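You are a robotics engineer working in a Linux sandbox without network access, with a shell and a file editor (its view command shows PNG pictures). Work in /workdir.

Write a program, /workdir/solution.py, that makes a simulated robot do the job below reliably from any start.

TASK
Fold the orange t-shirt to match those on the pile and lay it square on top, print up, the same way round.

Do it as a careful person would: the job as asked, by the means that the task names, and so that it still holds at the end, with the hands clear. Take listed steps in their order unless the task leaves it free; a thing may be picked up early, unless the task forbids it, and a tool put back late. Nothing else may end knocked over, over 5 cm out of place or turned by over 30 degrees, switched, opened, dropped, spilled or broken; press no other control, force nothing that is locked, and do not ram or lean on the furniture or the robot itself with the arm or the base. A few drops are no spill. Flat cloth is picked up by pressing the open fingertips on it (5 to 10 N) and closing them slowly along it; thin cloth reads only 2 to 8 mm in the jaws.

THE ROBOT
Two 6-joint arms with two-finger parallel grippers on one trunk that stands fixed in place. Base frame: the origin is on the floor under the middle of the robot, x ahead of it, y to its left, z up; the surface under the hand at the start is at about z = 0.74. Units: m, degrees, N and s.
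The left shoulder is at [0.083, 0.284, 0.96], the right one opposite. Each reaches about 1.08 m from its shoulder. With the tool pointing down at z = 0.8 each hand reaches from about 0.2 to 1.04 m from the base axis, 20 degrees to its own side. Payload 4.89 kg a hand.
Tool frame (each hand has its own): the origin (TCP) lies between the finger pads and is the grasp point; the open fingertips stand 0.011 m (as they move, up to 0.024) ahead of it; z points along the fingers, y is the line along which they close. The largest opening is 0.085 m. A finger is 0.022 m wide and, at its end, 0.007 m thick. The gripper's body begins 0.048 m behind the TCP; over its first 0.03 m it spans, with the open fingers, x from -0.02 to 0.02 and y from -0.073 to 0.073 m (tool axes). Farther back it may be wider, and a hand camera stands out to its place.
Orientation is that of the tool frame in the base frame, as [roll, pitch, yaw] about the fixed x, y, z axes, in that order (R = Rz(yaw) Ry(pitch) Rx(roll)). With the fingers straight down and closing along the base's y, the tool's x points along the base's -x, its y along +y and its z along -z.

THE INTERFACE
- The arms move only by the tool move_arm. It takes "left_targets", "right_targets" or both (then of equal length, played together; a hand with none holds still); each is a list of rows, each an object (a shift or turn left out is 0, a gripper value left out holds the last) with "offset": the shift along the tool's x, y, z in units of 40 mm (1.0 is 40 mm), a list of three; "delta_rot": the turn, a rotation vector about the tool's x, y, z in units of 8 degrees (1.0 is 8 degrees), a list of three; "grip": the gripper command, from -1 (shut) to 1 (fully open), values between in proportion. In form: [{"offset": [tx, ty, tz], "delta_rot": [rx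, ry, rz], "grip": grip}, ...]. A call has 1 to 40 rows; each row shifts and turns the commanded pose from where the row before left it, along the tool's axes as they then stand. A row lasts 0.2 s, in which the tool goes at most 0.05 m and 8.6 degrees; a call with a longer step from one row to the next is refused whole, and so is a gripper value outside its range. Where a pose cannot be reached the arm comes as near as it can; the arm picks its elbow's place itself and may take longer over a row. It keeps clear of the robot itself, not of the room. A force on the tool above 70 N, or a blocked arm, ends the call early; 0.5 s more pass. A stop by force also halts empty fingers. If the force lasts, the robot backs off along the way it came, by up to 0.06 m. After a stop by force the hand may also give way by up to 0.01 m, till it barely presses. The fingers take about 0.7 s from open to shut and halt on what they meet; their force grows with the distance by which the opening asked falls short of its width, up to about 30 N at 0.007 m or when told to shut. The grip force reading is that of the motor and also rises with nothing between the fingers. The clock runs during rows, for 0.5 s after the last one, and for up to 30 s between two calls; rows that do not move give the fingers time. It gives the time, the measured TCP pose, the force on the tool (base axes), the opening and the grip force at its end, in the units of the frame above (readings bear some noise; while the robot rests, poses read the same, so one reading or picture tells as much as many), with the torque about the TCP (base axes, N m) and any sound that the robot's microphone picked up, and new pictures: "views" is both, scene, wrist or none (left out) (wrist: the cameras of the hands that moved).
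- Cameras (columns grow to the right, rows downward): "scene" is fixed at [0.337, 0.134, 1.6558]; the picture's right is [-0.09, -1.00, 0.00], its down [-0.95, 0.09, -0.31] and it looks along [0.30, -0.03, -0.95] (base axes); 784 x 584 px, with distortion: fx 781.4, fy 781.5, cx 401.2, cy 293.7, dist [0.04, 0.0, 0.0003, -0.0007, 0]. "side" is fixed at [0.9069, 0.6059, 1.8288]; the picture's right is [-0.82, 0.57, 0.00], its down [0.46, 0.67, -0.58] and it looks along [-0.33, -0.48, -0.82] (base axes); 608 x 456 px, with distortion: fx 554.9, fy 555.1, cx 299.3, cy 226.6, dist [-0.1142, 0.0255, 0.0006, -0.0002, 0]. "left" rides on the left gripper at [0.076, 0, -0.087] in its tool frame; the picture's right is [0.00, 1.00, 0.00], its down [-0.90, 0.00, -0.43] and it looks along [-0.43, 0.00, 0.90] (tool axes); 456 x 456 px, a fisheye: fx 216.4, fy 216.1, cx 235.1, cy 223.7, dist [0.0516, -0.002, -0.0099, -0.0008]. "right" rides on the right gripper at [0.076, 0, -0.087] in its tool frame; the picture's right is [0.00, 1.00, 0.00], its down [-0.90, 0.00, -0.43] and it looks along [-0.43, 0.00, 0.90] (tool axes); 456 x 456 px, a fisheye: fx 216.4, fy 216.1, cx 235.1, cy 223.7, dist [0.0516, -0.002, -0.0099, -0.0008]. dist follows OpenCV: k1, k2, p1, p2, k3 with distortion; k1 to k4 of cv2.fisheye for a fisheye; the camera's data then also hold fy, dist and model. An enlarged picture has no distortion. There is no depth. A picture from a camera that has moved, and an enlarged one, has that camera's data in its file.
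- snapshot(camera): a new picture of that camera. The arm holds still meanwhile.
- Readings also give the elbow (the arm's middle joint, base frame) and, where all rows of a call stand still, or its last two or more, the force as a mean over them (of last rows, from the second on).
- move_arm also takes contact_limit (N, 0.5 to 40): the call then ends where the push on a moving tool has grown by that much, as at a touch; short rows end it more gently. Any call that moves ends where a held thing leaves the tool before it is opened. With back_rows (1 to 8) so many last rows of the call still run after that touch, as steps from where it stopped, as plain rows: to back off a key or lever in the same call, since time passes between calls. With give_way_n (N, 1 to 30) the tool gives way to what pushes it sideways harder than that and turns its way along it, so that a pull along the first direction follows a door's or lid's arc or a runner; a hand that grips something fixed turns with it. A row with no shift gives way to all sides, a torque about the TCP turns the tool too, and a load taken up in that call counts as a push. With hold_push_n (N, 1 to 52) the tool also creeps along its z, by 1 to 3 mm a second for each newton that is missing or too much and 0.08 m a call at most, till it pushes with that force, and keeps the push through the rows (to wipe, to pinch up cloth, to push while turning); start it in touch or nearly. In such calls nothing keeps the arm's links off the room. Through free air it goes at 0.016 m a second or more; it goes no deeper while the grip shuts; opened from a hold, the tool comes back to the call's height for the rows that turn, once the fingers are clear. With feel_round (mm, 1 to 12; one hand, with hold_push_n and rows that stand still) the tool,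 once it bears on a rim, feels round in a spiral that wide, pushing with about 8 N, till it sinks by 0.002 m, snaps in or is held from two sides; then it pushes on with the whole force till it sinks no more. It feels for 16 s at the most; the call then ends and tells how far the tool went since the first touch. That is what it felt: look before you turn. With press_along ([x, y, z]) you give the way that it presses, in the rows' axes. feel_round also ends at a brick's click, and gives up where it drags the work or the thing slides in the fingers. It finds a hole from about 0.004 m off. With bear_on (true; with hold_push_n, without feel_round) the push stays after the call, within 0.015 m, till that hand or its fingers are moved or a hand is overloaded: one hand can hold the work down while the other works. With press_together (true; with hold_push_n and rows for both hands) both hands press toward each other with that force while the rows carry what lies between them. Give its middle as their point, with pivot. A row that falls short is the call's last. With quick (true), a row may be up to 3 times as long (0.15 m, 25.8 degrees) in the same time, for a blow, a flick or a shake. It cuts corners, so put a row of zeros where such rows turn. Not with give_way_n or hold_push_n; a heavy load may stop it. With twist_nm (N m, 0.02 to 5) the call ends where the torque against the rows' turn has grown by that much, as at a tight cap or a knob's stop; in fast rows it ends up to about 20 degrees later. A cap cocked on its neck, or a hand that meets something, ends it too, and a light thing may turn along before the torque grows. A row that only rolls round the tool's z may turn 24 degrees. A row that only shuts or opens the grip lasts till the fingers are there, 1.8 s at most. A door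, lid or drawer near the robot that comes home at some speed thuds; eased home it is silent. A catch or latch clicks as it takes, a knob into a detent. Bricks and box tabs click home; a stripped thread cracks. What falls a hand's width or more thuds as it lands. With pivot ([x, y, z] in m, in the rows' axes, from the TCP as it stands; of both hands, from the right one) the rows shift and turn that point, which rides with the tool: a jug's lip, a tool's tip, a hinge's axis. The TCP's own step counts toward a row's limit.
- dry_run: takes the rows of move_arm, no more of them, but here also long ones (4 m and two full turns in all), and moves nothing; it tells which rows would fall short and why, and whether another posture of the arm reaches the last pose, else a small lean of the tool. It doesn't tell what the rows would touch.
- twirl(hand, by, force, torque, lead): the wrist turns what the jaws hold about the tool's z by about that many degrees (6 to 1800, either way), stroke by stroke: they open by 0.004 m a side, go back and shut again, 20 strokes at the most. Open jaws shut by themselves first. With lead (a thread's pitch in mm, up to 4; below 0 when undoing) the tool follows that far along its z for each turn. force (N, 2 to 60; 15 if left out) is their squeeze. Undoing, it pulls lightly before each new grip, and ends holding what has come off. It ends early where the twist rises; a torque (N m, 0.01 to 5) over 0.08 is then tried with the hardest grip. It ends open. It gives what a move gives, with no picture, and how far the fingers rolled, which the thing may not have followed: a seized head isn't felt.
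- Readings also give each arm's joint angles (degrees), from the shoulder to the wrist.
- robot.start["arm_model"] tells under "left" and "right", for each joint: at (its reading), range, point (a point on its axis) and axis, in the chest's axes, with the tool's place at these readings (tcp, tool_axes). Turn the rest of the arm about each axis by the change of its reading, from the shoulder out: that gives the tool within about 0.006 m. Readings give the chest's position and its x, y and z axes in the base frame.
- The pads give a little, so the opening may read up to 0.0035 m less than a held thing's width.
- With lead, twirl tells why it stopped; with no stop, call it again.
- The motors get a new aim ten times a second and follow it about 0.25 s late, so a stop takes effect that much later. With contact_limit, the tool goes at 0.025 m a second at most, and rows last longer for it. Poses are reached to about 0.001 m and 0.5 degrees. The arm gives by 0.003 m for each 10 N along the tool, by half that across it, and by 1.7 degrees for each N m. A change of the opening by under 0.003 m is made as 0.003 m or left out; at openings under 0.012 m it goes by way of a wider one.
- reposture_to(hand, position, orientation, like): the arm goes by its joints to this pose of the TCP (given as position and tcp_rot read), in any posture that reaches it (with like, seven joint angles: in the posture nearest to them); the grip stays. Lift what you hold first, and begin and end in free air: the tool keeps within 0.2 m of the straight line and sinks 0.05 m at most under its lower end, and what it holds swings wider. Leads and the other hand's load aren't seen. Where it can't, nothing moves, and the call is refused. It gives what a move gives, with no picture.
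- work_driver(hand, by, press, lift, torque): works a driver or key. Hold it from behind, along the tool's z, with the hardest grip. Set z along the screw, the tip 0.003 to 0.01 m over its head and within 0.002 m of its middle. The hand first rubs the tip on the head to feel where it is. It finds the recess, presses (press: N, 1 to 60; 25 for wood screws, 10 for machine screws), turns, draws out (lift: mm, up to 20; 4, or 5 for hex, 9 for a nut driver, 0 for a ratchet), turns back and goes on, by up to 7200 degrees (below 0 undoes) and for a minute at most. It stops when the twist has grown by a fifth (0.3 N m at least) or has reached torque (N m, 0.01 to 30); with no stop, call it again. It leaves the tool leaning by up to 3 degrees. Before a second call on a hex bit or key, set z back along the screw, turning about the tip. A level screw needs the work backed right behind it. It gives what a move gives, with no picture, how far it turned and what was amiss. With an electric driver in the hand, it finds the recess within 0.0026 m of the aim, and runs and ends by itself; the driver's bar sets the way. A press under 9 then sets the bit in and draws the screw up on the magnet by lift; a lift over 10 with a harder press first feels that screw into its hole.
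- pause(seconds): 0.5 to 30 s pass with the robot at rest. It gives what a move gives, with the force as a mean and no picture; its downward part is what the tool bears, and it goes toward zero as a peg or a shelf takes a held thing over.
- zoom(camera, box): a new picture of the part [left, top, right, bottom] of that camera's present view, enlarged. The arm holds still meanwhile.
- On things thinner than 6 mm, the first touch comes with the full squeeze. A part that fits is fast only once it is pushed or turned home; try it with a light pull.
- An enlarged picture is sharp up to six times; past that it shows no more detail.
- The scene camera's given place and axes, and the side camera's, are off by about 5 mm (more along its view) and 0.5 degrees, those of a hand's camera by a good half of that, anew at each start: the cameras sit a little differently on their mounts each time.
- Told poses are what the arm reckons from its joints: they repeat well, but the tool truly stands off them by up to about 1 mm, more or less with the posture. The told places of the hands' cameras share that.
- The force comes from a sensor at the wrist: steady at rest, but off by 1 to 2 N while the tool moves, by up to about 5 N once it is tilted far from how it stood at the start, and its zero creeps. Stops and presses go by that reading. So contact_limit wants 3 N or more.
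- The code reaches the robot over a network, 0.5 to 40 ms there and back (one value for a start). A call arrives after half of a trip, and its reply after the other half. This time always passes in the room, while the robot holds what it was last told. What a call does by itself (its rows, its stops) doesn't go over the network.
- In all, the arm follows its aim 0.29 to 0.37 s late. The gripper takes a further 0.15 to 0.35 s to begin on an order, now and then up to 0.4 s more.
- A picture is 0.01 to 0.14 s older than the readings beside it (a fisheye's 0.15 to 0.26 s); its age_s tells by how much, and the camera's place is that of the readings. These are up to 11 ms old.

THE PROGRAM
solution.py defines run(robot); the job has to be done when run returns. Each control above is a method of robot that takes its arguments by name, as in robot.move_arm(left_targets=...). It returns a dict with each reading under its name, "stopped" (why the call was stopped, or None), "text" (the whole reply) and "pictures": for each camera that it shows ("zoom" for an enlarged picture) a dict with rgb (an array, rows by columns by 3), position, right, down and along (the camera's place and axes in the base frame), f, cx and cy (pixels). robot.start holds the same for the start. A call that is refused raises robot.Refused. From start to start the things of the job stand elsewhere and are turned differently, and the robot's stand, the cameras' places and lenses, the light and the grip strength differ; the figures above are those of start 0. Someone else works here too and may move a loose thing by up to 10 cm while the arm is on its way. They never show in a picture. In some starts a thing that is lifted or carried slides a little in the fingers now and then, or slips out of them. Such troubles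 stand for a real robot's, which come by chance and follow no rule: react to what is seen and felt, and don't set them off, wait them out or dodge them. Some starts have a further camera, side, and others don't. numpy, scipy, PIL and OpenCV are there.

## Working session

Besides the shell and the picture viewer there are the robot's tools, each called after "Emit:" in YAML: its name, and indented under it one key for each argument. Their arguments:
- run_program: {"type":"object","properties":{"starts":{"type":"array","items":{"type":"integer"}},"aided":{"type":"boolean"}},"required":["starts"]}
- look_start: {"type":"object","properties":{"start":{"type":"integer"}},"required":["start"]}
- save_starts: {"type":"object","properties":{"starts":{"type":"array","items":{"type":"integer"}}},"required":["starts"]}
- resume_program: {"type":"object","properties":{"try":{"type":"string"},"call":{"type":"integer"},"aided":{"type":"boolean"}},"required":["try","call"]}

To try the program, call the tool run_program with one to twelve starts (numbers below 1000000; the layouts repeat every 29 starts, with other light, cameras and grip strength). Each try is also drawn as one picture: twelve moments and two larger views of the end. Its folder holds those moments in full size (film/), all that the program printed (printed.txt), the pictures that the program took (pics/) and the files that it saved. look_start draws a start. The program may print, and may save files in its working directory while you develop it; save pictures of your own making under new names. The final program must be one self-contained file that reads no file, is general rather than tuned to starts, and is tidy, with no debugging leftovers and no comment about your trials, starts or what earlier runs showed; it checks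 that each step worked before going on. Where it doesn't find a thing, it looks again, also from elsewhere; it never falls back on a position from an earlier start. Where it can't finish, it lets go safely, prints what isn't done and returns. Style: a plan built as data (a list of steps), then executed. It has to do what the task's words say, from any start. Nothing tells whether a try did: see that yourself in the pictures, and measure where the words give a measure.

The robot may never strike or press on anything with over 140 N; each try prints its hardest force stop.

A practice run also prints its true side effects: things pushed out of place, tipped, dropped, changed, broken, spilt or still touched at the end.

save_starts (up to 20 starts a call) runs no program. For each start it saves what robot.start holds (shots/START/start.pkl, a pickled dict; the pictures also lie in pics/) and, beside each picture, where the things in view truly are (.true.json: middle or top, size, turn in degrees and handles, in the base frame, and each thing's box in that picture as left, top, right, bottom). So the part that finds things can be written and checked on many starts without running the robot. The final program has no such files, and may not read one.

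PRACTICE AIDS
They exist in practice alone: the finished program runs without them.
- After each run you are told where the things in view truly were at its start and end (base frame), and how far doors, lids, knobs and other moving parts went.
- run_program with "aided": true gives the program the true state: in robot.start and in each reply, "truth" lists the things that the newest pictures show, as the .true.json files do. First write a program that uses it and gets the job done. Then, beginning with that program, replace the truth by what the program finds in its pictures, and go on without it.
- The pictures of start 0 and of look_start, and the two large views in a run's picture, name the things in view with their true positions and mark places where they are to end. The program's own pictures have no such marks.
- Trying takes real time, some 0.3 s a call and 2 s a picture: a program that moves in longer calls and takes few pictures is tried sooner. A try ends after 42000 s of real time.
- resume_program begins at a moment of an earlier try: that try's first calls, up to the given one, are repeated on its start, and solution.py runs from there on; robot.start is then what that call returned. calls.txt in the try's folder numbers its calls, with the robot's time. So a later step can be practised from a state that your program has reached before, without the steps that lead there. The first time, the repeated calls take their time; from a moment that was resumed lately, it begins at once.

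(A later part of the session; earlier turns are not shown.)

```bash
cd /workdir; cat src/b_sight.py
```

```text
# ---------------------------------------------------------------- the pictures

# Half the outline of the flat shirt, as (u, v) from the middle between the neck's ends.
NECK, SHOULDER = (0.053, 0.0), (0.147, 0.045)
CUFF_TOP, CUFF_LOW = (0.267, 0.122), (0.208, 0.213)
ARMPIT, HEM = (0.169, 0.190), (0.168, 0.468)
DIAGONAL = np.hypot(CUFF_TOP[0] + HEM[0], HEM[1] - CUFF_TOP[1])
FINGERS_ROW = 250       # a hand camera sees its own open fingers below this row


def outline(*corners, spacing=0.01):
    """Points along a run of the shirt's edge and along its mirror image, as arrays u and v."""
    runs = [np.linspace(a, b, max(2, int(np.hypot(*np.subtract(a, b)) / spacing)), endpoint=False)
            for a, b in zip(corners, corners[1:])]
    u, v = np.vstack(runs).T
    return np.r_[u, -u], np.r_[v, v]


UPPER_EDGE = outline((0, 0.008), NECK, SHOULDER, CUFF_TOP, CUFF_LOW, ARMPIT)
WHOLE_EDGE = outline((0, 0.008), NECK, SHOULDER, CUFF_TOP, CUFF_LOW, ARMPIT, HEM, (0, HEM[1]))


def project(picture, points):
    """Column and row of points in a hand camera's fisheye picture, and their angle off its axis."""
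    rays = points - np.asarray(picture["position"])
    x, y, z = (rays @ np.asarray(picture[axis]) for axis in ("right", "down", "along"))
    radius = np.hypot(x, y) + 1e-9
    angle = np.arctan2(radius, z)
    scale = angle * np.polyval([*picture["dist"][::-1], 1], angle ** 2) / radius
    return picture["f"] * x * scale + picture["cx"], picture["fy"] * y * scale + picture["cy"], angle


class Map:
    """A hand camera's picture redrawn as a square map of the level plane at height z."""

    def __init__(self, picture, middle, half, z, cell=0.002):
        self.picture, self.z, self.cell = picture, z, cell
        self.corner = np.asarray(middle, float) - half
        count = int(2 * half / cell)
        self.xy = self.corner + cell * np.indices((count, count)).transpose(1, 2, 0)
        column, row, angle = project(picture, np.dstack([self.xy, np.full((count, count), z)]))
        self.seen = (angle < 1.05) & (row > 1) & (row < FINGERS_ROW)
        image = cv2.GaussianBlur(np.asarray(picture["rgb"], np.float32), (0, 0), 0.6)
        self.rgb = cv2.remap(image, column.astype(np.float32), row.astype(np.float32), cv2.INTER_LINEAR)
        red, green, blue = self.rgb.transpose(2, 0, 1)
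        self.redness = (red - blue) / (red + green + blue + 20)
        self.orange = self.seen & (self.redness > 0.17) & (green > blue)

    def sample(self, layer, xy):
        cells = np.moveaxis((xy - self.corner) / self.cell, -1, 0)
        values = ndimage.map_coordinates(layer, cells.reshape(2, -1), output=float, order=1, mode="nearest")
        return values.reshape(cells.shape[1:])

    def inside(self, points):
        """The cells within the convex hull of some points."""
        hull = cv2.convexHull(np.round((points - self.corner) / self.cell)[:, ::-1].astype(np.int32))
        return cv2.fillConvexPoly(np.zeros(self.seen.shape, np.uint8), hull, 1) > 0

    def cover(self, xy, z):
        """The cells that a convex thing hides, from the map's plane up to height z."""
        camera = np.asarray(self.picture["position"])
        top = camera[:2] + (xy - camera[:2]) * (camera[2] - self.z) / (camera[2] - z)
        return self.inside(np.vstack([xy, top]))


class Patch:
    """The biggest patch of cloth in a map, among the allowed cells."""

    def __init__(self, plane, allowed=True):
        self.plane = plane
        orange = ndimage.binary_opening(plane.orange & allowed)
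        labels, count = ndimage.label(ndimage.binary_fill_holes(ndimage.binary_closing(orange, iterations=2)))
        sizes = np.bincount(labels.ravel())[1:] * plane.cell ** 2
        if count == 0 or sizes.max() < 0.008:
            raise Setback("the shirt isn't to be seen")
        self.mask = labels == sizes.argmax() + 1
        self.area = sizes.max()
        self.print_area = np.sum(ndimage.binary_erosion(self.mask, iterations=3) & ~orange) * plane.cell ** 2
        self.points = plane.xy[self.mask]
        self.middle = self.points.mean(axis=0)
        depth = ndimage.distance_transform_edt(self.mask) - ndimage.distance_transform_edt(~self.mask)
        self.depth_map = (depth - 0.5 * np.sign(depth)) * plane.cell

    def depth(self, xy):
        """How far points lie inside the cloth's edge; below zero outside it."""
        return self.plane.sample(self.depth_map, xy)

    def edge(self, near, outward, within=0.04):
        """Where the cloth ends on a line through a point; None if it doesn't end nearby."""
        line = near + np.outer(np.arange(-within, within, 0.001), outward)
        inside = self.depth(line) > 0
        ends = np.flatnonzero(inside[:-1] & ~inside[1:])
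        return line[ends[np.argmin(np.abs(ends - len(line) / 2))]] if len(ends) else None

    def tip(self, distances):
        """The tip where a measure of the cloth's points is greatest, and the way in from it."""
        point = self.points[distances > distances.max() - 0.003].mean(axis=0)
        nearby = self.points[np.linalg.norm(self.points - point, axis=1) < 0.05]
        return point, unit(nearby.mean(axis=0) - point)

    def fit(self, guess, edge, shift=0.06, turn=20):
        """The frame near a guess that lays the shirt's edge on the cloth's, and the mean misfit."""
        u, v = edge
        for _ in range(4):
            steps = np.linspace(-1, 1, 9)
            pivot = guess.at(0, v.mean())
            shifts = shift * np.dstack(np.meshgrid(steps, steps)).reshape(-1, 2)
            frames = [Frame(pivot - v.mean() * direction_of(angle), angle) for angle in guess.angle + turn * steps]
            points = np.array([frame.at(u, v) for frame in frames])[:, None] + shifts[None, :, None]
            misfit = np.minimum(np.abs(self.depth(points)), max(0.015, shift / 2)).mean(axis=2)
            i, j = np.unravel_index(misfit.argmin(), misfit.shape)
            guess, shift, turn = Frame(frames[i].origin + shifts[j], frames[i].angle), shift / 3, turn / 3
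        return guess, misfit.min()

    def sides(self, frame, v):
        """The least and the greatest u of the cloth at about v."""
        us, vs = frame.coords(self.points)
        us = us[np.abs(vs - v) < 0.006]
        if not len(us):
            raise Setback("the shirt is shorter than it should be")
        return us.min(), us.max()

    def ends(self, frame, u):
        """The least and the greatest v of the cloth at about u."""
        us, vs = frame.coords(self.points)
        vs = vs[np.abs(us - u) < 0.006]
        if not len(vs):
            raise Setback("the shirt is narrower than it should be")
        return vs.min(), vs.max()


def print_pattern(angle, cell):
    """How pale the chest is round the print's gear, with the text towards `angle`."""
    count = int(0.1 / cell)
    xy = cell * (np.indices((2 * count + 1,) * 2).transpose(1, 2, 0) - count)
    u, v = Frame(np.zeros(2), angle).coords(xy)
    text = (np.abs(v - 0.052) < 0.008) & (np.abs(u) < 0.042) | (np.abs(v - 0.074) < 0.008) & (np.abs(u) < 0.061)
    pale = ndimage.gaussian_filter((np.hypot(u, v) < 0.034) + 0.6 * text, 0.003 / cell)
    chest = (np.abs(u) < 0.08) & (np.hypot(u, v) < 0.095)
    pale = (pale - pale[chest].mean()) * chest
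    return (pale / np.sum(pale ** 2)).astype(np.float32)


def find_print(plane, angles):
    """The frame at the gear of the print that matches best, and how well it does (about 1)."""
    pale = np.where(plane.seen, np.clip(1 - plane.redness / 0.4, 0, 1), 1).astype(np.float32)
    ringed = ndimage.uniform_filter(plane.orange.astype(np.float32), int(0.15 / plane.cell)) > 0.5
    best = Frame(plane.corner, 0.0), 0.0
    for angle in angles:
        match = cv2.filter2D(pale, -1, print_pattern(angle, plane.cell)) * ringed
        if match.max() > best[1]:
            best = Frame(plane.xy[np.unravel_index(match.argmax(), match.shape)], angle), match.max()
    return best


@dataclass
class Pile:
    """The pile: the frame at its middle, its size and the height of its top."""

    frame: Frame
    width: float
    length: float
    top: float

    def corners(self, margin=0.0):
        return self.frame.at(np.array([1, 1, -1, -1]) * (self.width / 2 + margin),
                             np.array([1, -1, -1, 1]) * (self.length / 2 + margin))

    def distance(self, xy):
        u, v = self.frame.coords(xy)
        return np.hypot(np.maximum(np.abs(u) - self.width / 2, 0), np.maximum(np.abs(v) - self.length / 2, 0))


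def locate_pile(pictures):
    """The frame at the gear on the pile and its height, from the pictures of both hands."""
    guess = TABLE_Z + 0.06
    found = [find_print(Map(picture, (0.65, 0), 0.75, guess, 0.005), range(0, 360, 10)) for picture in pictures]
    (gear, match), seen_from = max(zip(found, pictures), key=lambda pair: pair[0][1])
    if match < 0.5:
        raise Setback("the pile isn't to be seen")
    spots = [find_print(Map(picture, gear.origin, 0.2, guess), gear.angle + np.arange(-8, 9, 4))[0].origin
             for picture in pictures]
    cameras = [np.asarray(picture["position"]) for picture in pictures]
    slopes = [(spot - camera[:2]) / (camera[2] - guess) for spot, camera in zip(spots, cameras)]
    apart = slopes[0] - slopes[1]
    rise = (spots[0] - spots[1]) @ apart / (apart @ apart)
    return Frame(spots[0] - rise * slopes[0], gear.angle), guess + rise


def measure_pile(picture, near, top):
    """The pile as a picture from above shows it, near where it was thought to be."""
    gear, match = find_print(Map(picture, near.origin, 0.24, top), near.angle + np.arange(-30, 31, 3))
    if match < 0.5:
        raise Setback("the pile isn't where it was")
    gear, _ = find_print(Map(picture, gear.origin, 0.13, top, 0.001), gear.angle + np.arange(-3, 3.1, 1))
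    plane = Map(picture, gear.origin, 0.2, top - 0.015)
    u, v = gear.coords(plane.xy)
    cloth = Patch(plane, (np.abs(u) < 0.14) & (np.abs(v) < 0.16))
    right, left = np.median([cloth.sides(gear, v) for v in np.linspace(-0.08, 0.04, 7)], axis=0)
    collar, fold = np.median([cloth.ends(gear, u) for u in np.linspace(-0.06, 0.06, 7)], axis=0)
    return Pile(Frame(gear.at((left + right) / 2, (collar + fold) / 2), gear.angle), left - right, fold - collar, top)


def find_table(pictures, on_it):
    """The table's least and greatest (x, y): the first long straight edges round a point on it."""
    planes = [Map(picture, on_it, 1.2, TABLE_Z, 0.004) for picture in pictures]
    middle = planes[0].seen.shape[0] // 2
    bounds = np.array([[-np.inf, -np.inf], [np.inf, np.inf]])
    for axis, width in ((0, 0.3), (1, 0.1)):
        band = slice(middle - int(width / 0.004), middle + int(width / 0.004))
        strength = 0
        for plane in planes:
            usable = plane.seen & ~ndimage.binary_dilation(plane.orange, iterations=8)
            image = np.where(usable[..., None], np.log(plane.rgb + 10), np.nan)
            image = np.moveaxis(image, axis, 0)[:, band]
            step = np.ma.masked_invalid(np.roll(image, 1, axis=0) - np.roll(image, -1, axis=0))
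            for part in np.array_split(np.arange(image.shape[1]), 4):
                typical = np.abs(np.ma.median(step[:, part], axis=1).filled(0)).max(axis=1)
                strength = strength + ndimage.maximum_filter1d(typical, 3) / 8
        for end, way in enumerate((-1, 1)):
            outward = strength[middle::way]
            edges = np.flatnonzero(outward > TABLE_EDGE_CONTRAST)
            if len(edges):
                first = edges[0] + np.argmax(outward[edges[0]:edges[0] + 4])
                bounds[end, axis] = on_it[axis] + way * first * 0.004
    return bounds
TABLE_EDGE_CONTRAST=0.05
```

```bash
cd /workdir; cat dev/emu.py; cat dev/p1.py; cat dev/x.py; cat dev/lay.py; python3 dev/lay.py
```

```text
"""Offline stand-in for the robot: own cloth, own renderer."""
import sys; sys.path.insert(0,'/workdir/dev')
import numpy as np, cv2, pickle, copy, time, os
from scipy.spatial.transform import Rotation as Rot
import kin, render, lay
from cloth import *
HANDS=('left','right'); DT=0.01
EDGE={0:.40,1:.18,2:.50,4:.34,7:.545,13:.19,14:.49,21:.24,24:.35,27:.2,6:.19,28:.40}
def ext(w): return np.interp(w,[0,.02,.04,.06,.085],[.0242,.0243,.0228,.019,.011])
def Rz(a): return Rot.from_euler('z',a,degrees=True).as_matrix()
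class Refused(Exception): pass
class Robot:
    Refused=Refused
    def __init__(s,n,seed=0,aided=False,params=None,heap=None,slip=0.0):
        s.rng=np.random.default_rng(seed*100+n); s.aided=aided; s.n=n; s.slip=slip
        st=pickle.load(open(f'/workdir/shots/{n}/start.pkl','rb')); tee,pl,_=lay.layout(n); s.pl=pl
        pc=np.array(pl[-1]['centre']); hc=tee['centre']
        x0=EDGE.get(n,0.2 if pc[1]>0 else max(0.2,min(hc[0],pc[0])-0.24)); yc=pc[1]-np.sign(pc[1])*0.36
        s.tab=(x0,x0+.75,yc-.7,yc+.7); s.room=render.room(s.tab)
        s.params=params or {}; s.c=c=Cloth(**s.params)
        c.set_box(0,np.array([x0+.375,yc,.641]),np.eye(3),np.array([.375,.7,.1]),c.mut); c.set_box(2,np.array([.6,0,-.5]),np.eye(3),np.array([3,3,.5]),.5); c.nb=3
        s.put_pile(np.zeros(2))
        if heap is not None:
            X=np.load(f'/workdir/dev/heaps/{heap}.npy'); tip=X[c.corners[3]]; want=np.array(tee['own_corners'][3])-hc
            X=X@Rz(np.degrees(np.arctan2(want[1],want[0])-np.arctan2(tip[1],tip[0]))).T+[hc[0],hc[1],0]; c.x[:,:3]=X-ORG
        s.cam={k:{a:b for a,b in p.items() if a!='rgb'} for k,p in st['pictures'].items()}; s.size={k:p['rgb'].shape[1::-1] for k,p in st['pictures'].items()}
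        s.err={k:(s.rng.normal(0,.0015,3),Rot.from_rotvec(s.rng.normal(0,.003,3)).as_matrix()) for k in s.cam}
        s.cmd={h:(np.array(st[h+'_position']),Rot.from_euler('xyz',st[h+'_tcp_rot'],degrees=True)) for h in HANDS}
        s.p={h:s.cmd[h][0].copy() for h in HANDS}; s.R={h:s.cmd[h][1].as_matrix() for h in HANDS}
        s.w={h:.085 for h in HANDS}; s.wc=dict(s.w); s.held={h:None for h in HANDS}; s.closing={h:False for h in HANDS}; s.F={h:np.zeros(3) for h in HANDS}
        s.t=0; s.calm=99; s.calls=0; s.film=[]; s.warned=set(); s.awake=0; s.longest=0; s.notes=[]; s.filmdt=None; s.model=st['arm_model']
        s.start=s.reply(None,list(s.cam)); s.start['arm_model']=s.model
    def put_pile(s,d):
        for p in s.pl: p['centre']=[p['centre'][0]+d[0],p['centre'][1]+d[1],p['centre'][2]]
        p=s.pl[-1]; s.pilemesh=render.pile([(q['centre'],q['yaw']) for q in s.pl])
        s.c.set_box(1,np.array([*p['centre'][:2],.75]),Rz(p['yaw']),np.array([.106,.121,.053]),0.6)
    def warn(s,key,msg):
        if (key,s.calls) not in s.warned: s.warned.add((key,s.calls)); s.notes.append(msg); print(f'  !! call {s.calls} t={s.t:.1f} {msg}')
    def parts(s,own=None,arms=True):
        P=[render.shirt(s.c),s.room,s.pilemesh]
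        for h in HANDS:
            P+=render.hand(s.p[h],s.R[h],s.w[h],ext(s.w[h]))
            if arms:
                caps=kin.ik(h,s.p[h],s.R[h])[2]
                for a,b,r in caps[:4] if h==own else caps[:6]+caps[8:]: P+=render.rod(a,b,r,'grey')
        return P
    def camera(s,k):
        c=dict(s.cam[k])
        if k in HANDS:
            R=s.R[k]; c.update(position=s.p[k]+R@[.076,0,-.087],right=R@[0,1,0],down=R@[-.9038,0,-.4279],along=R@[-.4279,0,.9038])
        return c
    def shoot(s,k,c,size):
        d,E=s.err[k]; true={**c,'position':c['position']+d,**{a:E@c[a] for a in ('right','down','along')}}
        return {**c,'rgb':render.draw(true,size,s.parts(k),s.rng,len(s.c.T))}
    def truth(s):
        X=s.c.pts().astype(float)
        return [dict(name='orange t-shirt',centre=((X.min(0)+X.max(0))/2).round(3).tolist(),own_corners=X[s.c.corners].round(3).tolist(),neck=X[s.c.neck].round(3).tolist(),top_z=round(X[:,2].max(),3),lies_open=0)]+s.pl[::-1]
    def reply(s,stopped,cams=()):
        d=dict(stopped=stopped,text='',time=s.t,pictures={k:s.shoot(k,s.camera(k),s.size[k]) for k in cams})
        for h in HANDS:
            d[h+'_position']=s.p[h].round(4).tolist(); d[h+'_tcp_rot']=Rot.from_matrix(s.R[h]).as_euler('xyz',degrees=True).round(1).tolist()
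            d[h+'_wrist_force']=s.F[h].round(1).tolist(); d[h+'_gripper_width']=round(s.w[h],4); d[h+'_grasp_force']=20.*(s.wc[h]<.003)
            d[h+'_joint angles']=np.insert(kin.ik(h,s.p[h],s.R[h])[0],2,0).round(1).tolist()
        if s.aided: d['truth']=s.truth()
        return d
    def capture(s,h):
        X=s.c.pts().astype(float); R=s.R[h]; w=s.w[h]; tip=s.p[h]+R[:,2]*ext(w)
        y=R[:,1]*[1,1,0]; y/=np.linalg.norm(y); x=np.cross([0,0,1],y); d=X-tip; a=d@x; b=d@y
        m=(abs(a)<.013)&(abs(b)<w/2+.008)&(d[:,2]<.035)&(d[:,2]>-.012)
        if not m.any() or d[m,2].max()<-.006: return None
        under=[(m&(b*g>w/2-.005)).any() for g in (1,-1)]
        g=1 if under[0] else -1 if under[1] else np.sign(b[m].mean()); e=max(0.003,(b[m]*g).min()+.008)
        m&=abs(b)<max(.011,.35*w) if all(under) else b*g<e+max(.005,(w/2-e)*.7)
        if not m.any(): return None
        i=np.flatnonzero(m); zc=d[i,2].mean(); hgt=d[i,2]-zc; e=max(e,(b[i]*g).max()-.003) if not all(under) else e; r=e-b[i]*g
        if all(under): loc=lambda f:np.c_[a[i],b[i]*(1-.75*f),d[i,2]+f*(abs(b[i]).max()-.002-abs(b[i]))*.9]
        else: loc=lambda f:np.c_[a[i],g*(e*(1-f)-r*np.cos(1.3*f)+hgt*np.sin(1.3*f)),zc+hgt*np.cos(1.3*f)+np.maximum(r,0)*np.sin(1.3*f)]
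        M=np.c_[x,y,[0,0,1]]; nl=len(i)/3
        return dict(i=i,w0=w,path=[(tip+loc(f)@M.T-s.p[h])@R for f in np.linspace(0,1,11)],f=0,gap=min(.009,.0012*max(2,nl)))
    def tick(s,target):
        I=[]; G=[]; near=False
        for h in HANDS:
            if h in target: s.p[h],s.R[h]=target[h]
            if s.wc[h]<s.w[h]-1e-6:
                if s.wc[h]<.015 and not s.closing[h]: s.closing[h]=True; s.held[h]=s.capture(h)
                s.w[h]=max(s.wc[h],s.w[h]-.1*DT,s.held[h]['gap'] if s.held[h] else 0)
            elif s.wc[h]>s.w[h]+1e-6:
                s.w[h]=min(s.wc[h],s.w[h]+.1*DT)
                if s.w[h]>.016: s.held[h]=None; s.closing[h]=False
            H=s.held[h]
            if H and s.slip and s.p[h][2]>.85 and s.rng.random()<s.slip*DT: s.held[h]=H=None; s.slipped=h; print('  slip',h,round(s.t,1))
            if H:
                H['f']=f=max(H['f'],min(1,(H['w0']-s.w[h])/max(H['w0']-.013,.002))); k=min(int(f*10),9); q=f*10-k
                I.append(H['i']); G.append(s.p[h]+(H['path'][k]*(1-q)+H['path'][k+1]*q)@s.R[h].T)
        if I: s.calm=0
        if s.calm<30:
            s.c.set_pins(np.concatenate(I) if I else [],np.vstack(G) if I else None,20); F=s.c.advance(20); k=0; s.awake+=DT
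            for h in HANDS:
                n=len(s.held[h]['i']) if s.held[h] else 0; s.F[h]=0.9*s.F[h]+0.1*F[k:k+n].sum(0); k+=n
            s.calm=s.calm+(1 if np.percentile(abs(s.c.v),98)<.02 else .15)
        else:
            s.c.v[:]=0
            for h in HANDS: s.F[h]*=0
        s.t+=DT
        if s.filmdt and int(s.t/s.filmdt)!=int((s.t-DT)/s.filmdt) and s.calm<30: s.frame()
    def check(s):
        C={}
        for h in HANDS:
            q,ex,C[h]=kin.ik(h,s.p[h],s.R[h])
            if ex>0.001: s.warn(h+'reach',f'{h} out of reach by {ex:.3f} at {s.p[h].round(2)}')
            if q[2]>164 or not -66<q[3]<273 or abs(q[5])>175 or not 12<q[4]<168: s.warn(h+'joint',f'{h} joint limit {q.round()}')
            for j,(a,b,r) in enumerate(C[h]):
                for e in (a,b):
                    p=s.pl[-1]; l=(e-p['centre'])@Rz(p['yaw']); floor=.802 if abs(l[0])<.1075+r*.7 and abs(l[1])<.122+r*.7 else .74
                    if j>1 and e[2]-r<floor-(.008 if j==7 else 0): s.warn(h+'low',f'{h} part {j} touches {"pile" if floor>.75 else "table"}')
        if np.linalg.norm(s.p['left']-s.p['right'])<.55:
            g=kin.gap(C['left'][2:],C['right'][2:])
            if g[0]<.01: s.warn('gap',f'arms {g[0]:.3f} apart, parts {g[1]+2},{g[2]+2}')
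    def move_arm(s,left_targets=None,right_targets=None,views=None,quick=False,contact_limit=None,**kw):
        assert not kw,kw
        rows={h:r for h,r in zip(HANDS,(left_targets,right_targets)) if r}; N=len(next(iter(rows.values()))); s.calls+=1; a0=s.awake
        if not all(len(r)==N for r in rows.values()) or N>40: raise Refused('rows')
        path={h:[] for h in rows}; grips={h:[] for h in rows}; cur={h:s.cmd[h] for h in rows}; w={h:s.wc[h] for h in rows}; m=3 if quick else 1
        for k in range(N):
            n=20
            for h in rows:
                x=rows[h][k]; o=np.array(x.get('offset',[0,0,0]))*.04; t=np.array(x.get('delta_rot',[0,0,0]))*8.
                if np.linalg.norm(o)>.05*m or (np.linalg.norm(t)>8.6*m and not (abs(t[:2]).max()+abs(o).max()<1e-6 and abs(t[2])<=24)) or abs(x.get('grip',0))>1: raise Refused(f'row too long {o} {t}')
                if contact_limit: n=max(n,int(np.linalg.norm(o)/.025/DT))
                if 'grip' in x and abs(o).max()+abs(t).max()<1e-6 and abs((x['grip']+1)*.0425-w[h])>.003: n=max(n,int((abs((x['grip']+1)*.0425-w[h])/.1+.3)/DT))
            for h in rows:
                x=rows[h][k]; o=np.array(x.get('offset',[0,0,0]))*.04; t=np.radians(np.array(x.get('delta_rot',[0,0,0]))*8.); p,r=cur[h]; f=np.arange(1,n+1)[:,None]/n
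                if 'grip' in x: w[h]=(x['grip']+1)*.0425
                path[h].append(np.c_[p+f*r.apply(o),(r*Rot.from_rotvec(f*t)).as_matrix().reshape(n,9)]); grips[h]+=[w[h]]*n; cur[h]=(p+r.apply(o),r*Rot.from_rotvec(t))
        ker=np.convolve(np.ones(20),np.exp(-np.arange(28)/7.)); ker=np.r_[np.zeros(3),ker/ker.sum()]; S={}
        for h in rows:
            A=np.vstack(path[h]); first=np.r_[s.cmd[h][0],s.cmd[h][1].as_matrix().ravel()]; path[h]=A; A=np.vstack([np.tile(first,(len(ker)-1,1)),A,np.tile(A[-1],(50,1))])
            A=np.stack([np.convolve(A[:,j],ker,'valid') for j in range(12)],1); S[h]=(A[:,:3],Rot.from_matrix(A[:,3:].reshape(-1,3,3)).as_matrix())
        stopped=None; F0={h:s.F[h].copy() for h in rows}; s.slipped=None
        for i in range(len(A)):
            for h in rows:
                if i>=25: s.wc[h]=grips[h][min(i-25,len(grips[h])-1)]
            s.tick({h:(S[h][0][i],S[h][1][i]) for h in rows})
            if i%10==0: s.check()
            if contact_limit and any(np.linalg.norm(s.F[h]-F0[h])>contact_limit for h in rows): stopped='stopped: the force on the tool changed by as much as was asked'
            if contact_limit and any((s.p[h]+s.R[h][:,2]*ext(s.w[h]))[2]<.7385 for h in rows): stopped='stopped: the force on the tool changed by as much as was asked'
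            if s.slipped: stopped=f'stopped ({s.slipped} hand): the held thing left the tool'
            if stopped:
                cur={h:(s.p[h].copy(),Rot.from_matrix(s.R[h])) for h in rows}
                for _ in range(50): s.tick({})
                break
        s.cmd.update(cur)
        if s.awake-a0>7: s.warn('long',f'{s.awake-a0:.1f} s of cloth in one call')
        if s.awake>a0 and not s.filmdt: s.frame()
        return s.reply(stopped,{None:[],'none':[],'scene':['scene'],'wrist':list(rows),'both':['scene']+list(rows)}[views])
    def pause(s,seconds):
        for _ in range(int(seconds/DT)): s.tick({})
        return s.reply(None)
    def snapshot(s,camera): return s.reply(None,[camera])
    def zoom(s,camera,box):
        c=s.camera(camera); l,t,r,b=box; k=456/max(r-l,b-t); c={a:v for a,v in c.items() if a not in ('dist','model','fy')}
        c.update(f=c['f']*k,cx=(c['cx']-l)*k,cy=(c['cy']-t)*k); d=s.reply(None); d['pictures']={'zoom':s.shoot(camera,c,(456,456))}; return d
    def frame(s,tag=''):
        X=s.c.pts(); c=(X.min(0)+X.max(0))/2; high=X[:,2].max()>.9
        cam=render.lookat(c+([.9,.55,.45] if high else [-.12,0,1.1]),c,[0,0,1] if high else [1,0,0],380 if high else 420,(300,260))
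        im=render.draw(cam,(300,260),s.parts(arms=False),None,len(s.c.T)).copy(); cv2.putText(im,f'{s.calls} {s.t:.1f} {tag}',(3,14),0,.45,(255,255,0),1); s.film.append(im)
    def sheet(s,path,cols=6,sel=None):
        F=s.film if sel is None else s.film[sel]; F=F+[F[0]*0]*(-len(F)%cols)
        cv2.imwrite(path,np.vstack([np.hstack(F[i:i+cols]) for i in range(0,len(F),cols)])[...,::-1],[1,80])
def make_heap(seed):
    rng=np.random.default_rng(seed); c=Cloth(); c.set_box(0,np.array([.6,0,.641]),np.eye(3),np.array([.9,.9,.1]),.5); c.nb=1
    q=[rng.uniform(-.15,.15),rng.uniform(.05,.42)]; idx=np.flatnonzero(np.hypot(*(c.uv-q).T)<.014); P0=c.pts()[idx]; m=P0.mean(0); ph=rng.uniform(0,6,2)
    for i in range(330):
        t=i*DT; z=np.interp(t,[0,1.2,1.6,3.3],[0,.55,.55,.07]); a=np.interp(t,[1.6,3.3],[0,rng.uniform(0,1)*0+150*(-1)**seed])
        c.set_pins(idx,m+(P0-m)@Rz(a).T+[.03*np.sin(4*t+ph[0])*min(t,1),.03*np.sin(3*t+ph[1])*min(t,1),z],20); c.advance(20)
    c.set_pins([],None,20)
    for i in range(120): c.advance(20)
    X=c.pts().astype(float); X[:,:2]-=(X[:,:2].min(0)+X[:,:2].max(0))/2; os.makedirs('/workdir/dev/heaps',exist_ok=True); np.save(f'/workdir/dev/heaps/{seed}.npy',X)
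    return X,c
if __name__=='__main__':
    for k in sys.argv[1:]:
        X,c=make_heap(int(k)); print(k,np.ptp(X,axis=0).round(3),[(round(np.hypot(*X[i,:2]),3),round(X[i,2],3)) for i in c.corners],np.hypot(*X[:,:2].T).max().round(3))
import sys; sys.path.insert(0,'/workdir/dev')
import glob, lay, time, geo
exec(open('/workdir/src/a_motion.py').read()+open('/workdir/src/b_sight.py').read())
R=sorted(glob.glob('/workdir/runs/00[78]_start*'),key=lambda s:int(s.split('start')[1]))
for r in R:
    n=int(r.split('start')[1]); tee,P,_=lay.layout(n); P=P[-1]; pics=[geo.load(f'{r}/pics/001_{h}') for h in HANDS]; t=time.time()
    g,top=locate_pile(pics); t1=time.time(); pile=measure_pile(geo.load(glob.glob(r+'/pics/002_*.png')[0][:-4]),g,top); t2=time.time()
    tab=find_table(pics,(g.origin+tee['centre'][:2])/2)
    m=find_print(Map(pics[0], (0.65, 0), 0.75, .8, 0.005), range(0, 360, 10))[1]
    print(n,f'{m:.2f} top {top:.3f}',((pile.frame.origin-P['centre'][:2])*1e3).round(),round((pile.frame.angle-P['yaw']+90+180)%360-180),f'{pile.width:.3f} {pile.length:.3f}',tab.T.round(3).tolist(),(tab[1]-tab[0]).round(2),f'{t1-t:.1f} {t2-t1:.1f} {time.time()-t2:.1f}')
"""helpers for offline motion experiments"""
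import sys,os,time; sys.path.insert(0,'/workdir/dev')
os.environ['OMP_NUM_THREADS']='1'
import numpy as np, cv2, emu, cloth, pickle
from scipy.spatial.transform import Rotation as Rot
os.makedirs('/tmp/e',exist_ok=True); os.chdir('/tmp/e')
exec(open('/workdir/dev/lib1.py').read())
Bot.note=lambda s,tag='':None
def at(r,u,v):
    d=np.hypot(*(r.c.uv-[u,v]).T); i=np.argsort(d)[:4]; w=1/(d[i]+1e-3); return (r.c.pts()[i]*w[:,None]).sum(0)/w.sum()
def cyaw(d,pref=0):
    a=np.degrees(np.arctan2(d[1],d[0]))-90
    return (a-pref+90)%180-90+pref
def pinch(b,T,w=0.03):
    """T: hand -> (xy, closing dir, pref)"""
    z=0.74+ext(w); R={h:down(cyaw(t[1],t[2] if len(t)>2 else -25*SIDE[h])) for h,t in T.items()}
    b.go({h:([*t[0][:2],0.86],R[h],w) for h,t in T.items()},{h:([*t[0][:2],z],) for h,t in T.items()},{h:() for h in T},{h:(None,None,0) for h in T})
def release(b,hs=HANDS):
    b.go({h:(None,None,0.03) for h in hs},{h:(b.cmd[h][0]+[0,0,0.1],) for h in hs})
def save(r,b,f): pickle.dump((r.c.x,r.c.v,r.p,r.R,r.w,r.wc,[(h,None if H is None else H) for h,H in r.held.items()],r.closing,r.cmd),open(f,'wb'))
def load(r,b,f):
    x,v,r.p,r.R,r.w,r.wc,H,r.closing,r.cmd=pickle.load(open(f,'rb')); r.c.x[:]=x; r.c.v[:]=v; r.held=dict(H); b.cmd=dict(r.cmd)
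def flat(r,neck,a,up=False):
    c=r.c; s=1 if up else -1
    c.x[:,:3]=np.c_[neck[0]-a*c.uv[:,1],neck[1]-a*s*c.uv[:,0],0.7435+s*c.face*0.0012]-cloth.ORG; c.v[:]=0; r.calm=0; r.pause(0.3)
def pmap(f,jobs):
    import multiprocessing as mp
    with mp.Pool(2) as p: return p.map(f,jobs,1)
def sheet(rows,path='/workdir/view/a.jpg',cols=None):
    if cols:
        F=sum(rows,[]); rows=[F[i:i+cols] for i in range(0,len(F),cols)]
    n=max(map(len,rows)); cv2.imwrite(path,np.vstack([np.hstack(r+[r[0]*0]*(n-len(r))) for r in rows])[...,::-1],[1,80])
import json,glob,pickle,numpy as np
def things(n):
    th={}
    for f in sorted(glob.glob(f'/workdir/shots/{n}/pics/*.true.json')):
        for t in json.load(open(f))['things']: th[(t['name'],round(t['centre'][2],2) if 'centre' in t else 0)]=t
    return th
def layout(n):
    th=things(n); tee=[t for k,t in th.items() if k[0]=='orange t-shirt']; pile=sorted([t for k,t in th.items() if k[0].startswith('folded')],key=lambda t:t['centre'][2])
    return (tee[0] if tee else None),pile,[k for k in th if 't-shirt' not in k[0]]
if __name__=='__main__':
  for n in range(29):
    tee,pile,o=layout(n)
    p=pile[-1]; c=np.array(p['centre'][:2]); a=np.radians(p['yaw']+90); e=np.array([np.cos(a),np.sin(a)]); f=np.array([-e[1],e[0]])
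    s=np.sign(c[1]); base=np.array([0.06,-s*0.42])
    lat=f*np.sign(-s*f[1]); near=-e*np.sign(e[0])
    d=lambda q:np.linalg.norm(q-base)
    print(n,'heap',tee['centre'][:2],'tip',tee['own_corners'][3],'pile',p['centre'],'dir %4.0f'%((np.degrees(a)+180)%360-180),'near %.2f far %.2f'%(d(c+near*0.11+lat*0.085),d(c-near*0.11+lat*0.085)),o)
0 heap [0.629, 0.073] tip [0.67, 0.213, 0.747] pile [0.668, -0.303, 0.792] dir  -27 near 0.81 far 1.02 []
1 heap [0.744, 0.036] tip [0.766, -0.108, 0.747] pile [0.693, 0.375, 0.792] dir -151 near 0.88 far 1.09 []
2 heap [0.691, -0.075] tip [0.739, 0.063, 0.747] pile [0.795, -0.507, 0.792] dir   -5 near 1.05 far 1.20 []
3 heap [0.732, 0.102] tip [0.699, 0.244, 0.747] pile [0.652, -0.329, 0.792] dir  -12 near 0.82 far 0.99 []
4 heap [0.617, 0.024] tip [0.614, 0.17, 0.747] pile [0.536, -0.309, 0.792] dir   12 near 0.76 far 0.84 []
5 heap [0.58, -0.025] tip [0.555, 0.119, 0.747] pile [0.619, -0.285, 0.792] dir   16 near 0.78 far 0.87 []
6 heap [0.735, -0.163] tip [0.743, -0.309, 0.747] pile [0.69, 0.235, 0.792] dir  154 near 0.80 far 0.87 []
7 heap [0.776, 0.001] tip [0.728, 0.139, 0.747] pile [0.778, -0.434, 0.792] dir  -27 near 0.98 far 1.19 []
8 heap [0.7, -0.035] tip [0.72, 0.11, 0.747] pile [0.741, -0.305, 0.792] dir  -21 near 0.86 far 1.06 []
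9 heap [0.636, 0.003] tip [0.64, 0.149, 0.747] pile [0.687, -0.28, 0.792] dir   25 near 0.83 far 0.90 []
10 heap [0.749, 0.018] tip [0.802, 0.154, 0.747] pile [0.78, -0.391, 0.792] dir    9 near 0.95 far 1.08 []
11 heap [0.756, 0.066] tip [0.814, 0.2, 0.747] pile [0.758, -0.233, 0.792] dir    1 near 0.82 far 0.99 []
12 heap [0.555, 0.023] tip [0.614, 0.156, 0.747] pile [0.605, -0.363, 0.792] dir   31 near 0.87 far 0.88 []
13 heap [0.755, -0.04] tip [0.72, -0.182, 0.747] pile [0.657, 0.411, 0.792] dir  176 near 0.89 far 1.02 []
14 heap [0.765, -0.073] tip [0.711, 0.063, 0.747] pile [0.775, -0.397, 0.792] dir   16 near 0.96 far 1.06 []
15 heap [0.747, 0.092] tip [0.765, 0.237, 0.747] pile [0.739, -0.34, 0.792] dir  -14 near 0.88 far 1.07 []
16 heap [0.531, 0.047] tip [0.51, 0.191, 0.747] pile [0.602, -0.209, 0.792] dir  -10 near 0.69 far 0.87 []
17 heap [0.568, -0.011] tip [0.607, 0.13, 0.747] pile [0.511, -0.285, 0.792] dir   13 near 0.72 far 0.80 []
18 heap [0.652, -0.032] tip [0.591, 0.102, 0.747] pile [0.657, -0.391, 0.792] dir  -21 near 0.87 far 1.06 []
19 heap [0.724, -0.078] tip [0.675, -0.216, 0.747] pile [0.684, 0.288, 0.792] dir  173 near 0.81 far 0.95 []
20 heap [0.532, 0.077] tip [0.517, 0.223, 0.747] pile [0.626, -0.259, 0.792] dir   21 near 0.77 far 0.85 []
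21 heap [0.779, -0.101] tip [0.8, -0.245, 0.747] pile [0.7, 0.32, 0.792] dir -165 near 0.84 far 1.03 []
22 heap [0.744, -0.046] tip [0.739, -0.192, 0.747] pile [0.72, 0.418, 0.792] dir -157 near 0.93 far 1.13 []
23 heap [0.719, 0.055] tip [0.666, -0.081, 0.747] pile [0.737, 0.377, 0.792] dir  168 near 0.92 far 1.03 []
24 heap [0.631, 0.002] tip [0.688, 0.136, 0.747] pile [0.591, -0.357, 0.792] dir   14 near 0.83 far 0.91 []
25 heap [0.738, 0.009] tip [0.76, 0.154, 0.747] pile [0.761, -0.403, 0.792] dir   -9 near 0.94 far 1.12 []
26 heap [0.556, 0.1] tip [0.511, 0.239, 0.747] pile [0.593, -0.257, 0.792] dir   26 near 0.76 far 0.81 []
27 heap [0.392, -0.023] tip [0.331, 0.111, 0.747] pile [0.406, -0.336, 0.792] dir   -9 near 0.70 far 0.83 []
28 heap [0.662, 0.147] tip [0.691, 0.29, 0.747] pile [0.653, -0.3, 0.792] dir    7 near 0.80 far 0.93 []
```

```bash
cd /workdir; cat dev/lib1.py dev/e3.py dev/e4.py; ls runs; ls runs/007_start0 runs/007_start0/pics 2>/dev/null | head -40
```

```text
import numpy as np, cv2, pickle, time, json
from scipy.spatial.transform import Rotation as Rot
HANDS=('left','right'); SIDE={'left':1,'right':-1}; OTHER={'left':'right','right':'left'}
LOG=open('log.txt','w')
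def log(*a): print(*a,file=LOG,flush=True)
DOWN=Rot.from_matrix(np.diag([-1.,1,-1]))
def down(yaw=0.0,tilt=0.0,az=None):
    r=Rot.from_euler('z',yaw,degrees=True)*DOWN
    az=np.radians(yaw if az is None else az)
    return Rot.from_rotvec(np.radians(tilt)*np.array([np.sin(az),-np.cos(az),0]))*r
def ext(w): return np.interp(w,[0,.02,.04,.06,.085],[.0242,.0243,.0228,.019,.011])
def gcmd(w): return float(np.clip(w/0.0425-1,-1,1))
def unit(v): return np.asarray(v,float)/np.linalg.norm(v)
class Bot:
    def __init__(s,robot):
        s.r=robot; s.last=robot.start; s.n=0; s.t0=time.time(); s.k=0
        s.cmd={h:(s.pos(h),s.rot(h)) for h in HANDS}; s.hist=[]
        s.truth={t['name']:t for t in (robot.start.get('truth') or [])[::-1]}
    def pos(s,h): return np.array(s.last[h+'_position'],float)
    def rot(s,h): return Rot.from_euler('xyz',s.last[h+'_tcp_rot'],degrees=True)
    def tee(s): return s.truth['orange t-shirt']
    def corners(s): return np.array(s.tee()['own_corners'])
    def took(s,d,tag):
        s.n+=1
        for t in (d.get('truth') or [])[::-1]: s.truth[t['name']]=t
    def note(s,tag=''):
        l=s.last
        log(f"#{s.n} [{time.time()-s.t0:6.1f}] t={l['time']:.1f} {tag} stop={l['stopped']}")
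        for h in HANDS: log('    ',h,l[h+'_position'],l[h+'_tcp_rot'],'F',l[h+'_wrist_force'],'w',l[h+'_gripper_width'],l[h+'_grasp_force'],'err',np.round((s.pos(h)-s.cmd[h][0])*1e3,1))
        for x in l['text'].split('\n'):
            if not x.startswith(('left','right','chest','time')): log('     >',x[:300])
        if 'orange t-shirt' in s.truth: t=s.tee(); log('     tee',t['own_corners'],t['neck'],t['lies_open'],t['top_z'])
    def go(s,*legs,tag='',**kw):
        """leg: dict(left=(p,r,w), right=..., step=, n=)"""
        hs=[h for h in HANDS if any(h in l for l in legs)]
        rows={h:[] for h in hs}; cur={h:s.cmd[h] for h in hs}
        for l in legs:
            T={}; n=l.get('n',1)
            for h in hs:
                t=list(l.get(h,()))+[None]*3
                p=cur[h][0] if t[0] is None else np.array(t[0],float); r=cur[h][1] if t[1] is None else t[1]
                rv=(cur[h][1].inv()*r).as_rotvec(); T[h]=(p,r,rv,t[2])
                if 'n' not in l: n=max(n,int(np.ceil(np.linalg.norm(p-cur[h][0])/l.get('step',0.048)-1e-6)),int(np.ceil(np.degrees(np.linalg.norm(rv))/l.get('turn',8.4))))
            for h in hs:
                p,r,rv,w=T[h]; p0,r0=cur[h]
                for i in range(n):
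                    ri=r0*Rot.from_rotvec(rv*i/n)
                    row={'offset':(ri.inv().apply((p-p0)/n)/0.04).tolist(),'delta_rot':(np.degrees(rv/n)/8).tolist()}
                    if w is not None: row['grip']=gcmd(w)
                    rows[h].append(row)
                cur[h]=(p,r)
        N=len(rows[hs[0]])
        for i in range(0,N,40):
            k=dict(kw)
            if i+40<N: k.pop('views',None)
            a={h+'_targets':rows[h][i:i+40] for h in hs}
            s.last=s.r.move_arm(**a,**k); s.took(s.last,tag)
            s.hist.append((a,k,{x:y for x,y in s.last.items() if x!='pictures'}))
            if s.last['stopped']: break
        s.cmd.update(cur); s.note(tag)
        for h in hs:
            if s.last['stopped'] or np.linalg.norm(s.pos(h)-s.cmd[h][0])>0.012: s.cmd[h]=(s.pos(h),s.rot(h))
        pickle.dump(s.hist,open('hist.pkl','wb'))
        return s.last
    def snap(s,cam):
        if cam=='side' and 'side' not in s.r.start['pictures']: return
        d=s.r.snapshot(camera=cam); s.took(d,''); log(f'#{s.n} snap',cam); return d['pictures'][cam]
    def zoom(s,cam,box):
        d=s.r.zoom(camera=cam,box=[int(x) for x in box]); s.took(d,''); log(f'#{s.n} zoom',cam); return d['pictures']['zoom']
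    def yaw(s,h):
        y=s.cmd[h][1].apply([0,1,0]); return np.degrees(np.arctan2(-y[0],y[1]))
KEYS=__KEYS__
ZT=0.74
def close_yaw(d,pref=0):
    a=np.degrees(np.arctan2(d[1],d[0]))-90
    return (a-pref+90)%180-90+pref
def pinch(b,h,k,d,mode,tag='pinch',pref=None):
    w,depth,how=mode
    r=down(close_yaw(d,-25*SIDE[h] if pref is None else pref)); z=ZT+ext(w)-depth
    P=lambda zz:[k[0],k[1],zz]
    up=max(0.86,min(b.cmd[h][0][2],0.9))
    if how=='plain':
        b.go({h:(P(up),r,w)},{h:(P(z+0.012),)},{h:(P(z),)},{h:()},tag=tag+' down')
        b.go({h:(None,None,0)},tag=tag+' shut')
    elif how=='chain':
        b.go({h:(P(up),r,w)},{h:(P(z+0.012),)},{h:(P(z),)},{h:()},{h:(None,None,0)},{h:(P(z+0.04),)},tag=tag+' chain')
    elif how=='two':
        b.go({h:(P(up),r,w)},{h:(P(z+0.012),)},{h:(P(z),)},{h:()},{h:(None,None,0.013)},tag=tag+' half')
        b.go({h:(P(ZT+0.0247),None,0)},{h:(None,None,0)},tag=tag+' shut')
def look(b,h,c,z=1.25):
    b.go({h:([c[0]+0.05,c[1],z],down(0),0.085)},views='both',tag='look')
    b.zoom(h,[85,0,385,300]); b.snap('side')
def run(robot):
    b=Bot(robot); v=KEYS[str(round(float(robot.start['pictures']['scene']['position'][0]),4))]
    log('variant',v)
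    c=np.array(b.tee()['centre']); pc=np.array(b.truth['folded orange t-shirt']['centre'])
    A='right' if pc[1]>0 else 'left'; B=OTHER[A]; s=SIDE[A]
    xc=v['xc']; mode=v['mode']; yc=pc[1]+s*0.5
    k3=b.corners()[3]; e1=unit((k3-c)[:2]); e2=np.array([-e1[1],e1[0]])
    if v.get('up'):
        b.go({A:([0.5,s*0.45,1.15],down(0,115))},views='wrist'); b.go({A:([0.5,s*0.45,1.1],down(0,0))})
    k=c[:2]+e1*v['first'][0]+e2*v['first'][1]; d=unit(c[:2]-k)
    b.go({B:([0.5,-s*0.35,1.1],down(0))})
    pinch(b,A,k,d,mode)
    H,F=A,B
    for cyc in range(v['cycles']):
        sh=SIDE[H]; y0=yc-sh*0.13
        top=[xc,y0,1.40]
        b.go({H:(b.cmd[H][0]+[0,0,0.12],)},{H:(top,down(0,50,-sh*25))},{H:()},views='both',tag='lift')
        b.snap('side')
        if v.get('shake'):
            t=np.array(top)
            b.go(*[{H:(t+[0,0,dz],),'n':1} for dz in (-0.1,0,-0.1,0,0,0)],quick=True,views='scene',tag='shake')
        C=b.corners(); i=int(np.argmin(C[:,2])); D=np.linalg.norm(C[i]-b.pos(H)); log('lowest',i,'D',D)
        b.go({H:([xc,y0,ZT+D],)},{H:([xc,y0+sh*0.36,ZT+D-0.33],down(0,20,-sh*25)),F:([xc+0.05,y0-sh*0.1,1.08],down(0),mode[0])},views='both',tag='trail')
        b.snap('side')
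        C=b.corners(); d=unit((b.pos(H)-C[i])[:2])
        pinch(b,F,C[i][:2]+d*0.012,d,mode)
        if cyc<v['cycles']-1:
            b.go({H:(b.cmd[H][0]+[0,sh*0.05,-0.08],),F:(b.cmd[F][0]+[0,0,0.1],)},{H:(None,None,0.05)},{H:([0.5,yc+sh*0.4,1.1],down(0))},tag='handover')
            H,F=F,H
    held={h:int(np.argmin(np.linalg.norm(b.corners()-b.pos(h),axis=1))) for h in HANDS}; log('held',held)
    W=D-0.025
    def both(x,z,W,tilt=0,y=yc): return {h:([x,y+SIDE[h]*W/2,z],down(v['yaw']*SIDE[h],tilt,-SIDE[h]*15 if tilt else 0)) for h in HANDS}
    b.go({F:(b.cmd[F][0]+[0,0,0.1],)},both(xc+0.15,1.17,W,20),{A:()},views='both',tag='diag')
    b.snap('side')
    b.go(both(xc+0.15,1.02,W,20),both(xc-0.15,0.80,W),views='both',tag='laid')
    want=v['want']
    keep=[h for h in HANDS if (held[h]<2)==(want=='hem')]
    keep=keep[0] if keep else B
    free=OTHER[keep]; j=held[keep]^1
    b.go({free:(b.cmd[free][0]-[0,0,0.02],None,0.05)},{free:(None,None,0.05)},{free:(b.cmd[free][0]+[0,0,0.1],)},tag='drop')
    look(b,free,[xc,yc+SIDE[free]*0.05])
    C=b.corners(); cen=np.array(b.tee()['centre']); d=unit((cen-C[j])[:2]); W0=np.linalg.norm(C[j]-C[held[keep]]); log('W0',W0)
    pinch(b,free,C[j][:2]+d*0.014,d,mode)
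    W0=max(W0-0.02,0.25)
    b.go({h:(b.cmd[h][0]+[0,0,0.1],) for h in HANDS},both(xc+0.17,1.30,W0,35),views='both',tag='hang')
    b.go(both(xc+0.17,1.30,W0+0.22,35),contact_limit=3,views='both',tag='stretch')
    b.snap('side')
    W=np.linalg.norm(b.pos('left')-b.pos('right'))-0.008; C=b.corners(); L=1.30-min(C[:,2].min(),b.tee()['neck'][2]); log('W',W,'L',L)
    if v.get('fling'):
        b.go({**both(xc-0.05,1.30,W,35)},{**both(xc+0.17,1.22,W,35),'n':2},{**both(xc+0.17,1.10,W,35),'n':1},{**both(xc-0.05,0.90,W,20),'n':3,'turn':20},{**both(xc-0.25,0.80,W),'n':4},quick=True,views='both',tag='fling')
    else:
        b.go(both(xc+0.22,ZT+L,W,35),both(xc-0.10,ZT+0.16,W,15),both(xc-0.27,0.78,W),views='both',tag='flat')
    b.go({h:(None,None,0.04) for h in HANDS},{h:(b.cmd[h][0]+[0,0,0.1],) for h in HANDS},{B:([0.45,-s*0.45,1.1],)},tag='release')
    look(b,A,[xc,yc],1.3)
    b.go({A:([0.45,s*0.6,1.2],)},views='scene'); b.snap('side')
def reach(h,p,r):
    sg=SIDE[h]; z=r.apply([0,0,1]); w=np.array(p)-0.242*z-[0.06,sg*0.42,0.96]
    a=np.arctan2(w[1],w[0])+sg*np.arcsin(min(1,0.134/np.hypot(*w[:2])))
    e=np.array([np.cos(a),np.sin(a),0]); x=unit(np.cross(z,[-e[1],e[0],0])); q=w-0.0997*x
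    return np.hypot(q@e,q[2])
def lean(h,p,yaw):
    az=np.degrees(np.arctan2(p[1]-SIDE[h]*0.42,p[0]-0.06))
    for t in range(0,51,2):
        if reach(h,p,down(yaw,t,az))<0.805: return down(yaw,t,az)
def run(robot):
    b=Bot(robot); tr=robot.start['truth']
    b.go({h:([0.55,SIDE[h]*0.35,1.30],down(0)) for h in HANDS},views='wrist',tag='survey')
    P=max([t for t in tr if t['name'].startswith('folded')],key=lambda t:t['centre'][2]); pc=np.array(P['centre']); c=np.array([t for t in tr if t['name']=='orange t-shirt'][0]['centre'])
    N='left' if pc[1]>0 else 'right'; F=OTHER[N]
    def view(h,q,z):
        p=np.array([q[0]+0.05,q[1],z]); return {h:(p,lean(h,p,0))}
    b.go(view(N,pc,1.10),views='wrist',tag='pile'); b.zoom(N,[105,0,365,260])
    b.go(view(N,pc+[-0.1,-SIDE[N]*0.1,0],1.10),views='wrist',tag='pile2')
    b.go({N:([0.5,SIDE[N]*0.45,1.15],down(0)),**view(F,c,1.10)},views='wrist',tag='heap'); b.zoom(F,[105,0,365,260])
    a=np.radians(P['yaw']+90); e=np.array([np.cos(a),np.sin(a),0]); e*=np.sign(e[0]); f=np.array([-e[1],e[0],0]); yaw=np.degrees(np.arctan2(e[1],e[0]))
    def both(s,z):
        while True:
            T={h:pc*[1,1,0]+e*s+f*SIDE[h]*0.078+[0,0,z] for h in HANDS}; R={h:lean(h,T[h],yaw-90*SIDE[h]) for h in HANDS}
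            if all(r is not None for r in R.values()): break
            s-=0.01
        log('s',s,[round(np.degrees(np.arccos(min(1,-R[h].apply([0,0,1])[2])))) for h in HANDS]); return {h:(T[h],R[h],0.0) for h in HANDS}
    b.go({h:([0.55,SIDE[h]*0.2,1.05],down(-90*SIDE[h]),0.0) for h in HANDS},both(-0.13,1.05),tag='near')
    b.go(both(0.0,0.95),both(0.11,0.87),views='both',tag='far')
    b.go(both(0.11,1.05),tag='up')
    d=robot.dry_run(left_targets=[{'offset':[0,0,1]}]*3+[{'offset':[5,0,0]},{'offset':[-10,0,0]}],right_targets=[{'offset':[0,0,1]}]*5); log({k:v for k,v in d.items() if k not in ('pictures','truth')})
    b.go({F:([0.5,SIDE[F]*0.35,1.1],down(0))},{N:([*(pc+e*0.08)[:2],0.86],down(0),0.03)})
    b.go({N:([*(pc+e*0.08)[:2],0.80],)},contact_limit=4,tag='touch'); b.last=robot.pause(seconds=0.5); b.note('rest')
    b.go({N:(b.cmd[N][0]+[0,0,0.1],)})
003_start0
004_start0
004_start1
004_start13
004_start14
004_start2
004_start21
004_start24
004_start27
004_start28
004_start4
004_start6
004_start7
005_start0
005_start1
005_start12
005_start13
005_start17
005_start20
005_start21
005_start22
005_start24
005_start26
005_start27
005_start4
007_start0
007_start1
007_start10
007_start11
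007_start2
007_start3
007_start4
007_start5
007_start6
007_start7
007_start8
007_start9
008_start13
008_start14
008_start15
008_start16
008_start18
008_start19
008_start21
008_start22
008_start23
008_start25
008_start26
008_start27
runs/007_start0:
calls.txt
film
film.png
hist.pkl
log.txt
pics
printed.txt
solution.py

runs/007_start0/pics:
000_left.json
000_left.png
000_right.json
000_right.png
000_scene.json
000_scene.png
000_side.json
000_side.png
001_left.json
001_left.png
001_right.json
001_right.png
002_right.json
002_right.png
003_zoom.json
003_zoom.png
004_right.json
004_right.png
006_left.json
006_left.png
006_right.json
006_right.png
007_zoom.json
007_zoom.png
010_left.json
010_left.png
010_right.json
010_right.png
010_scene.json
```

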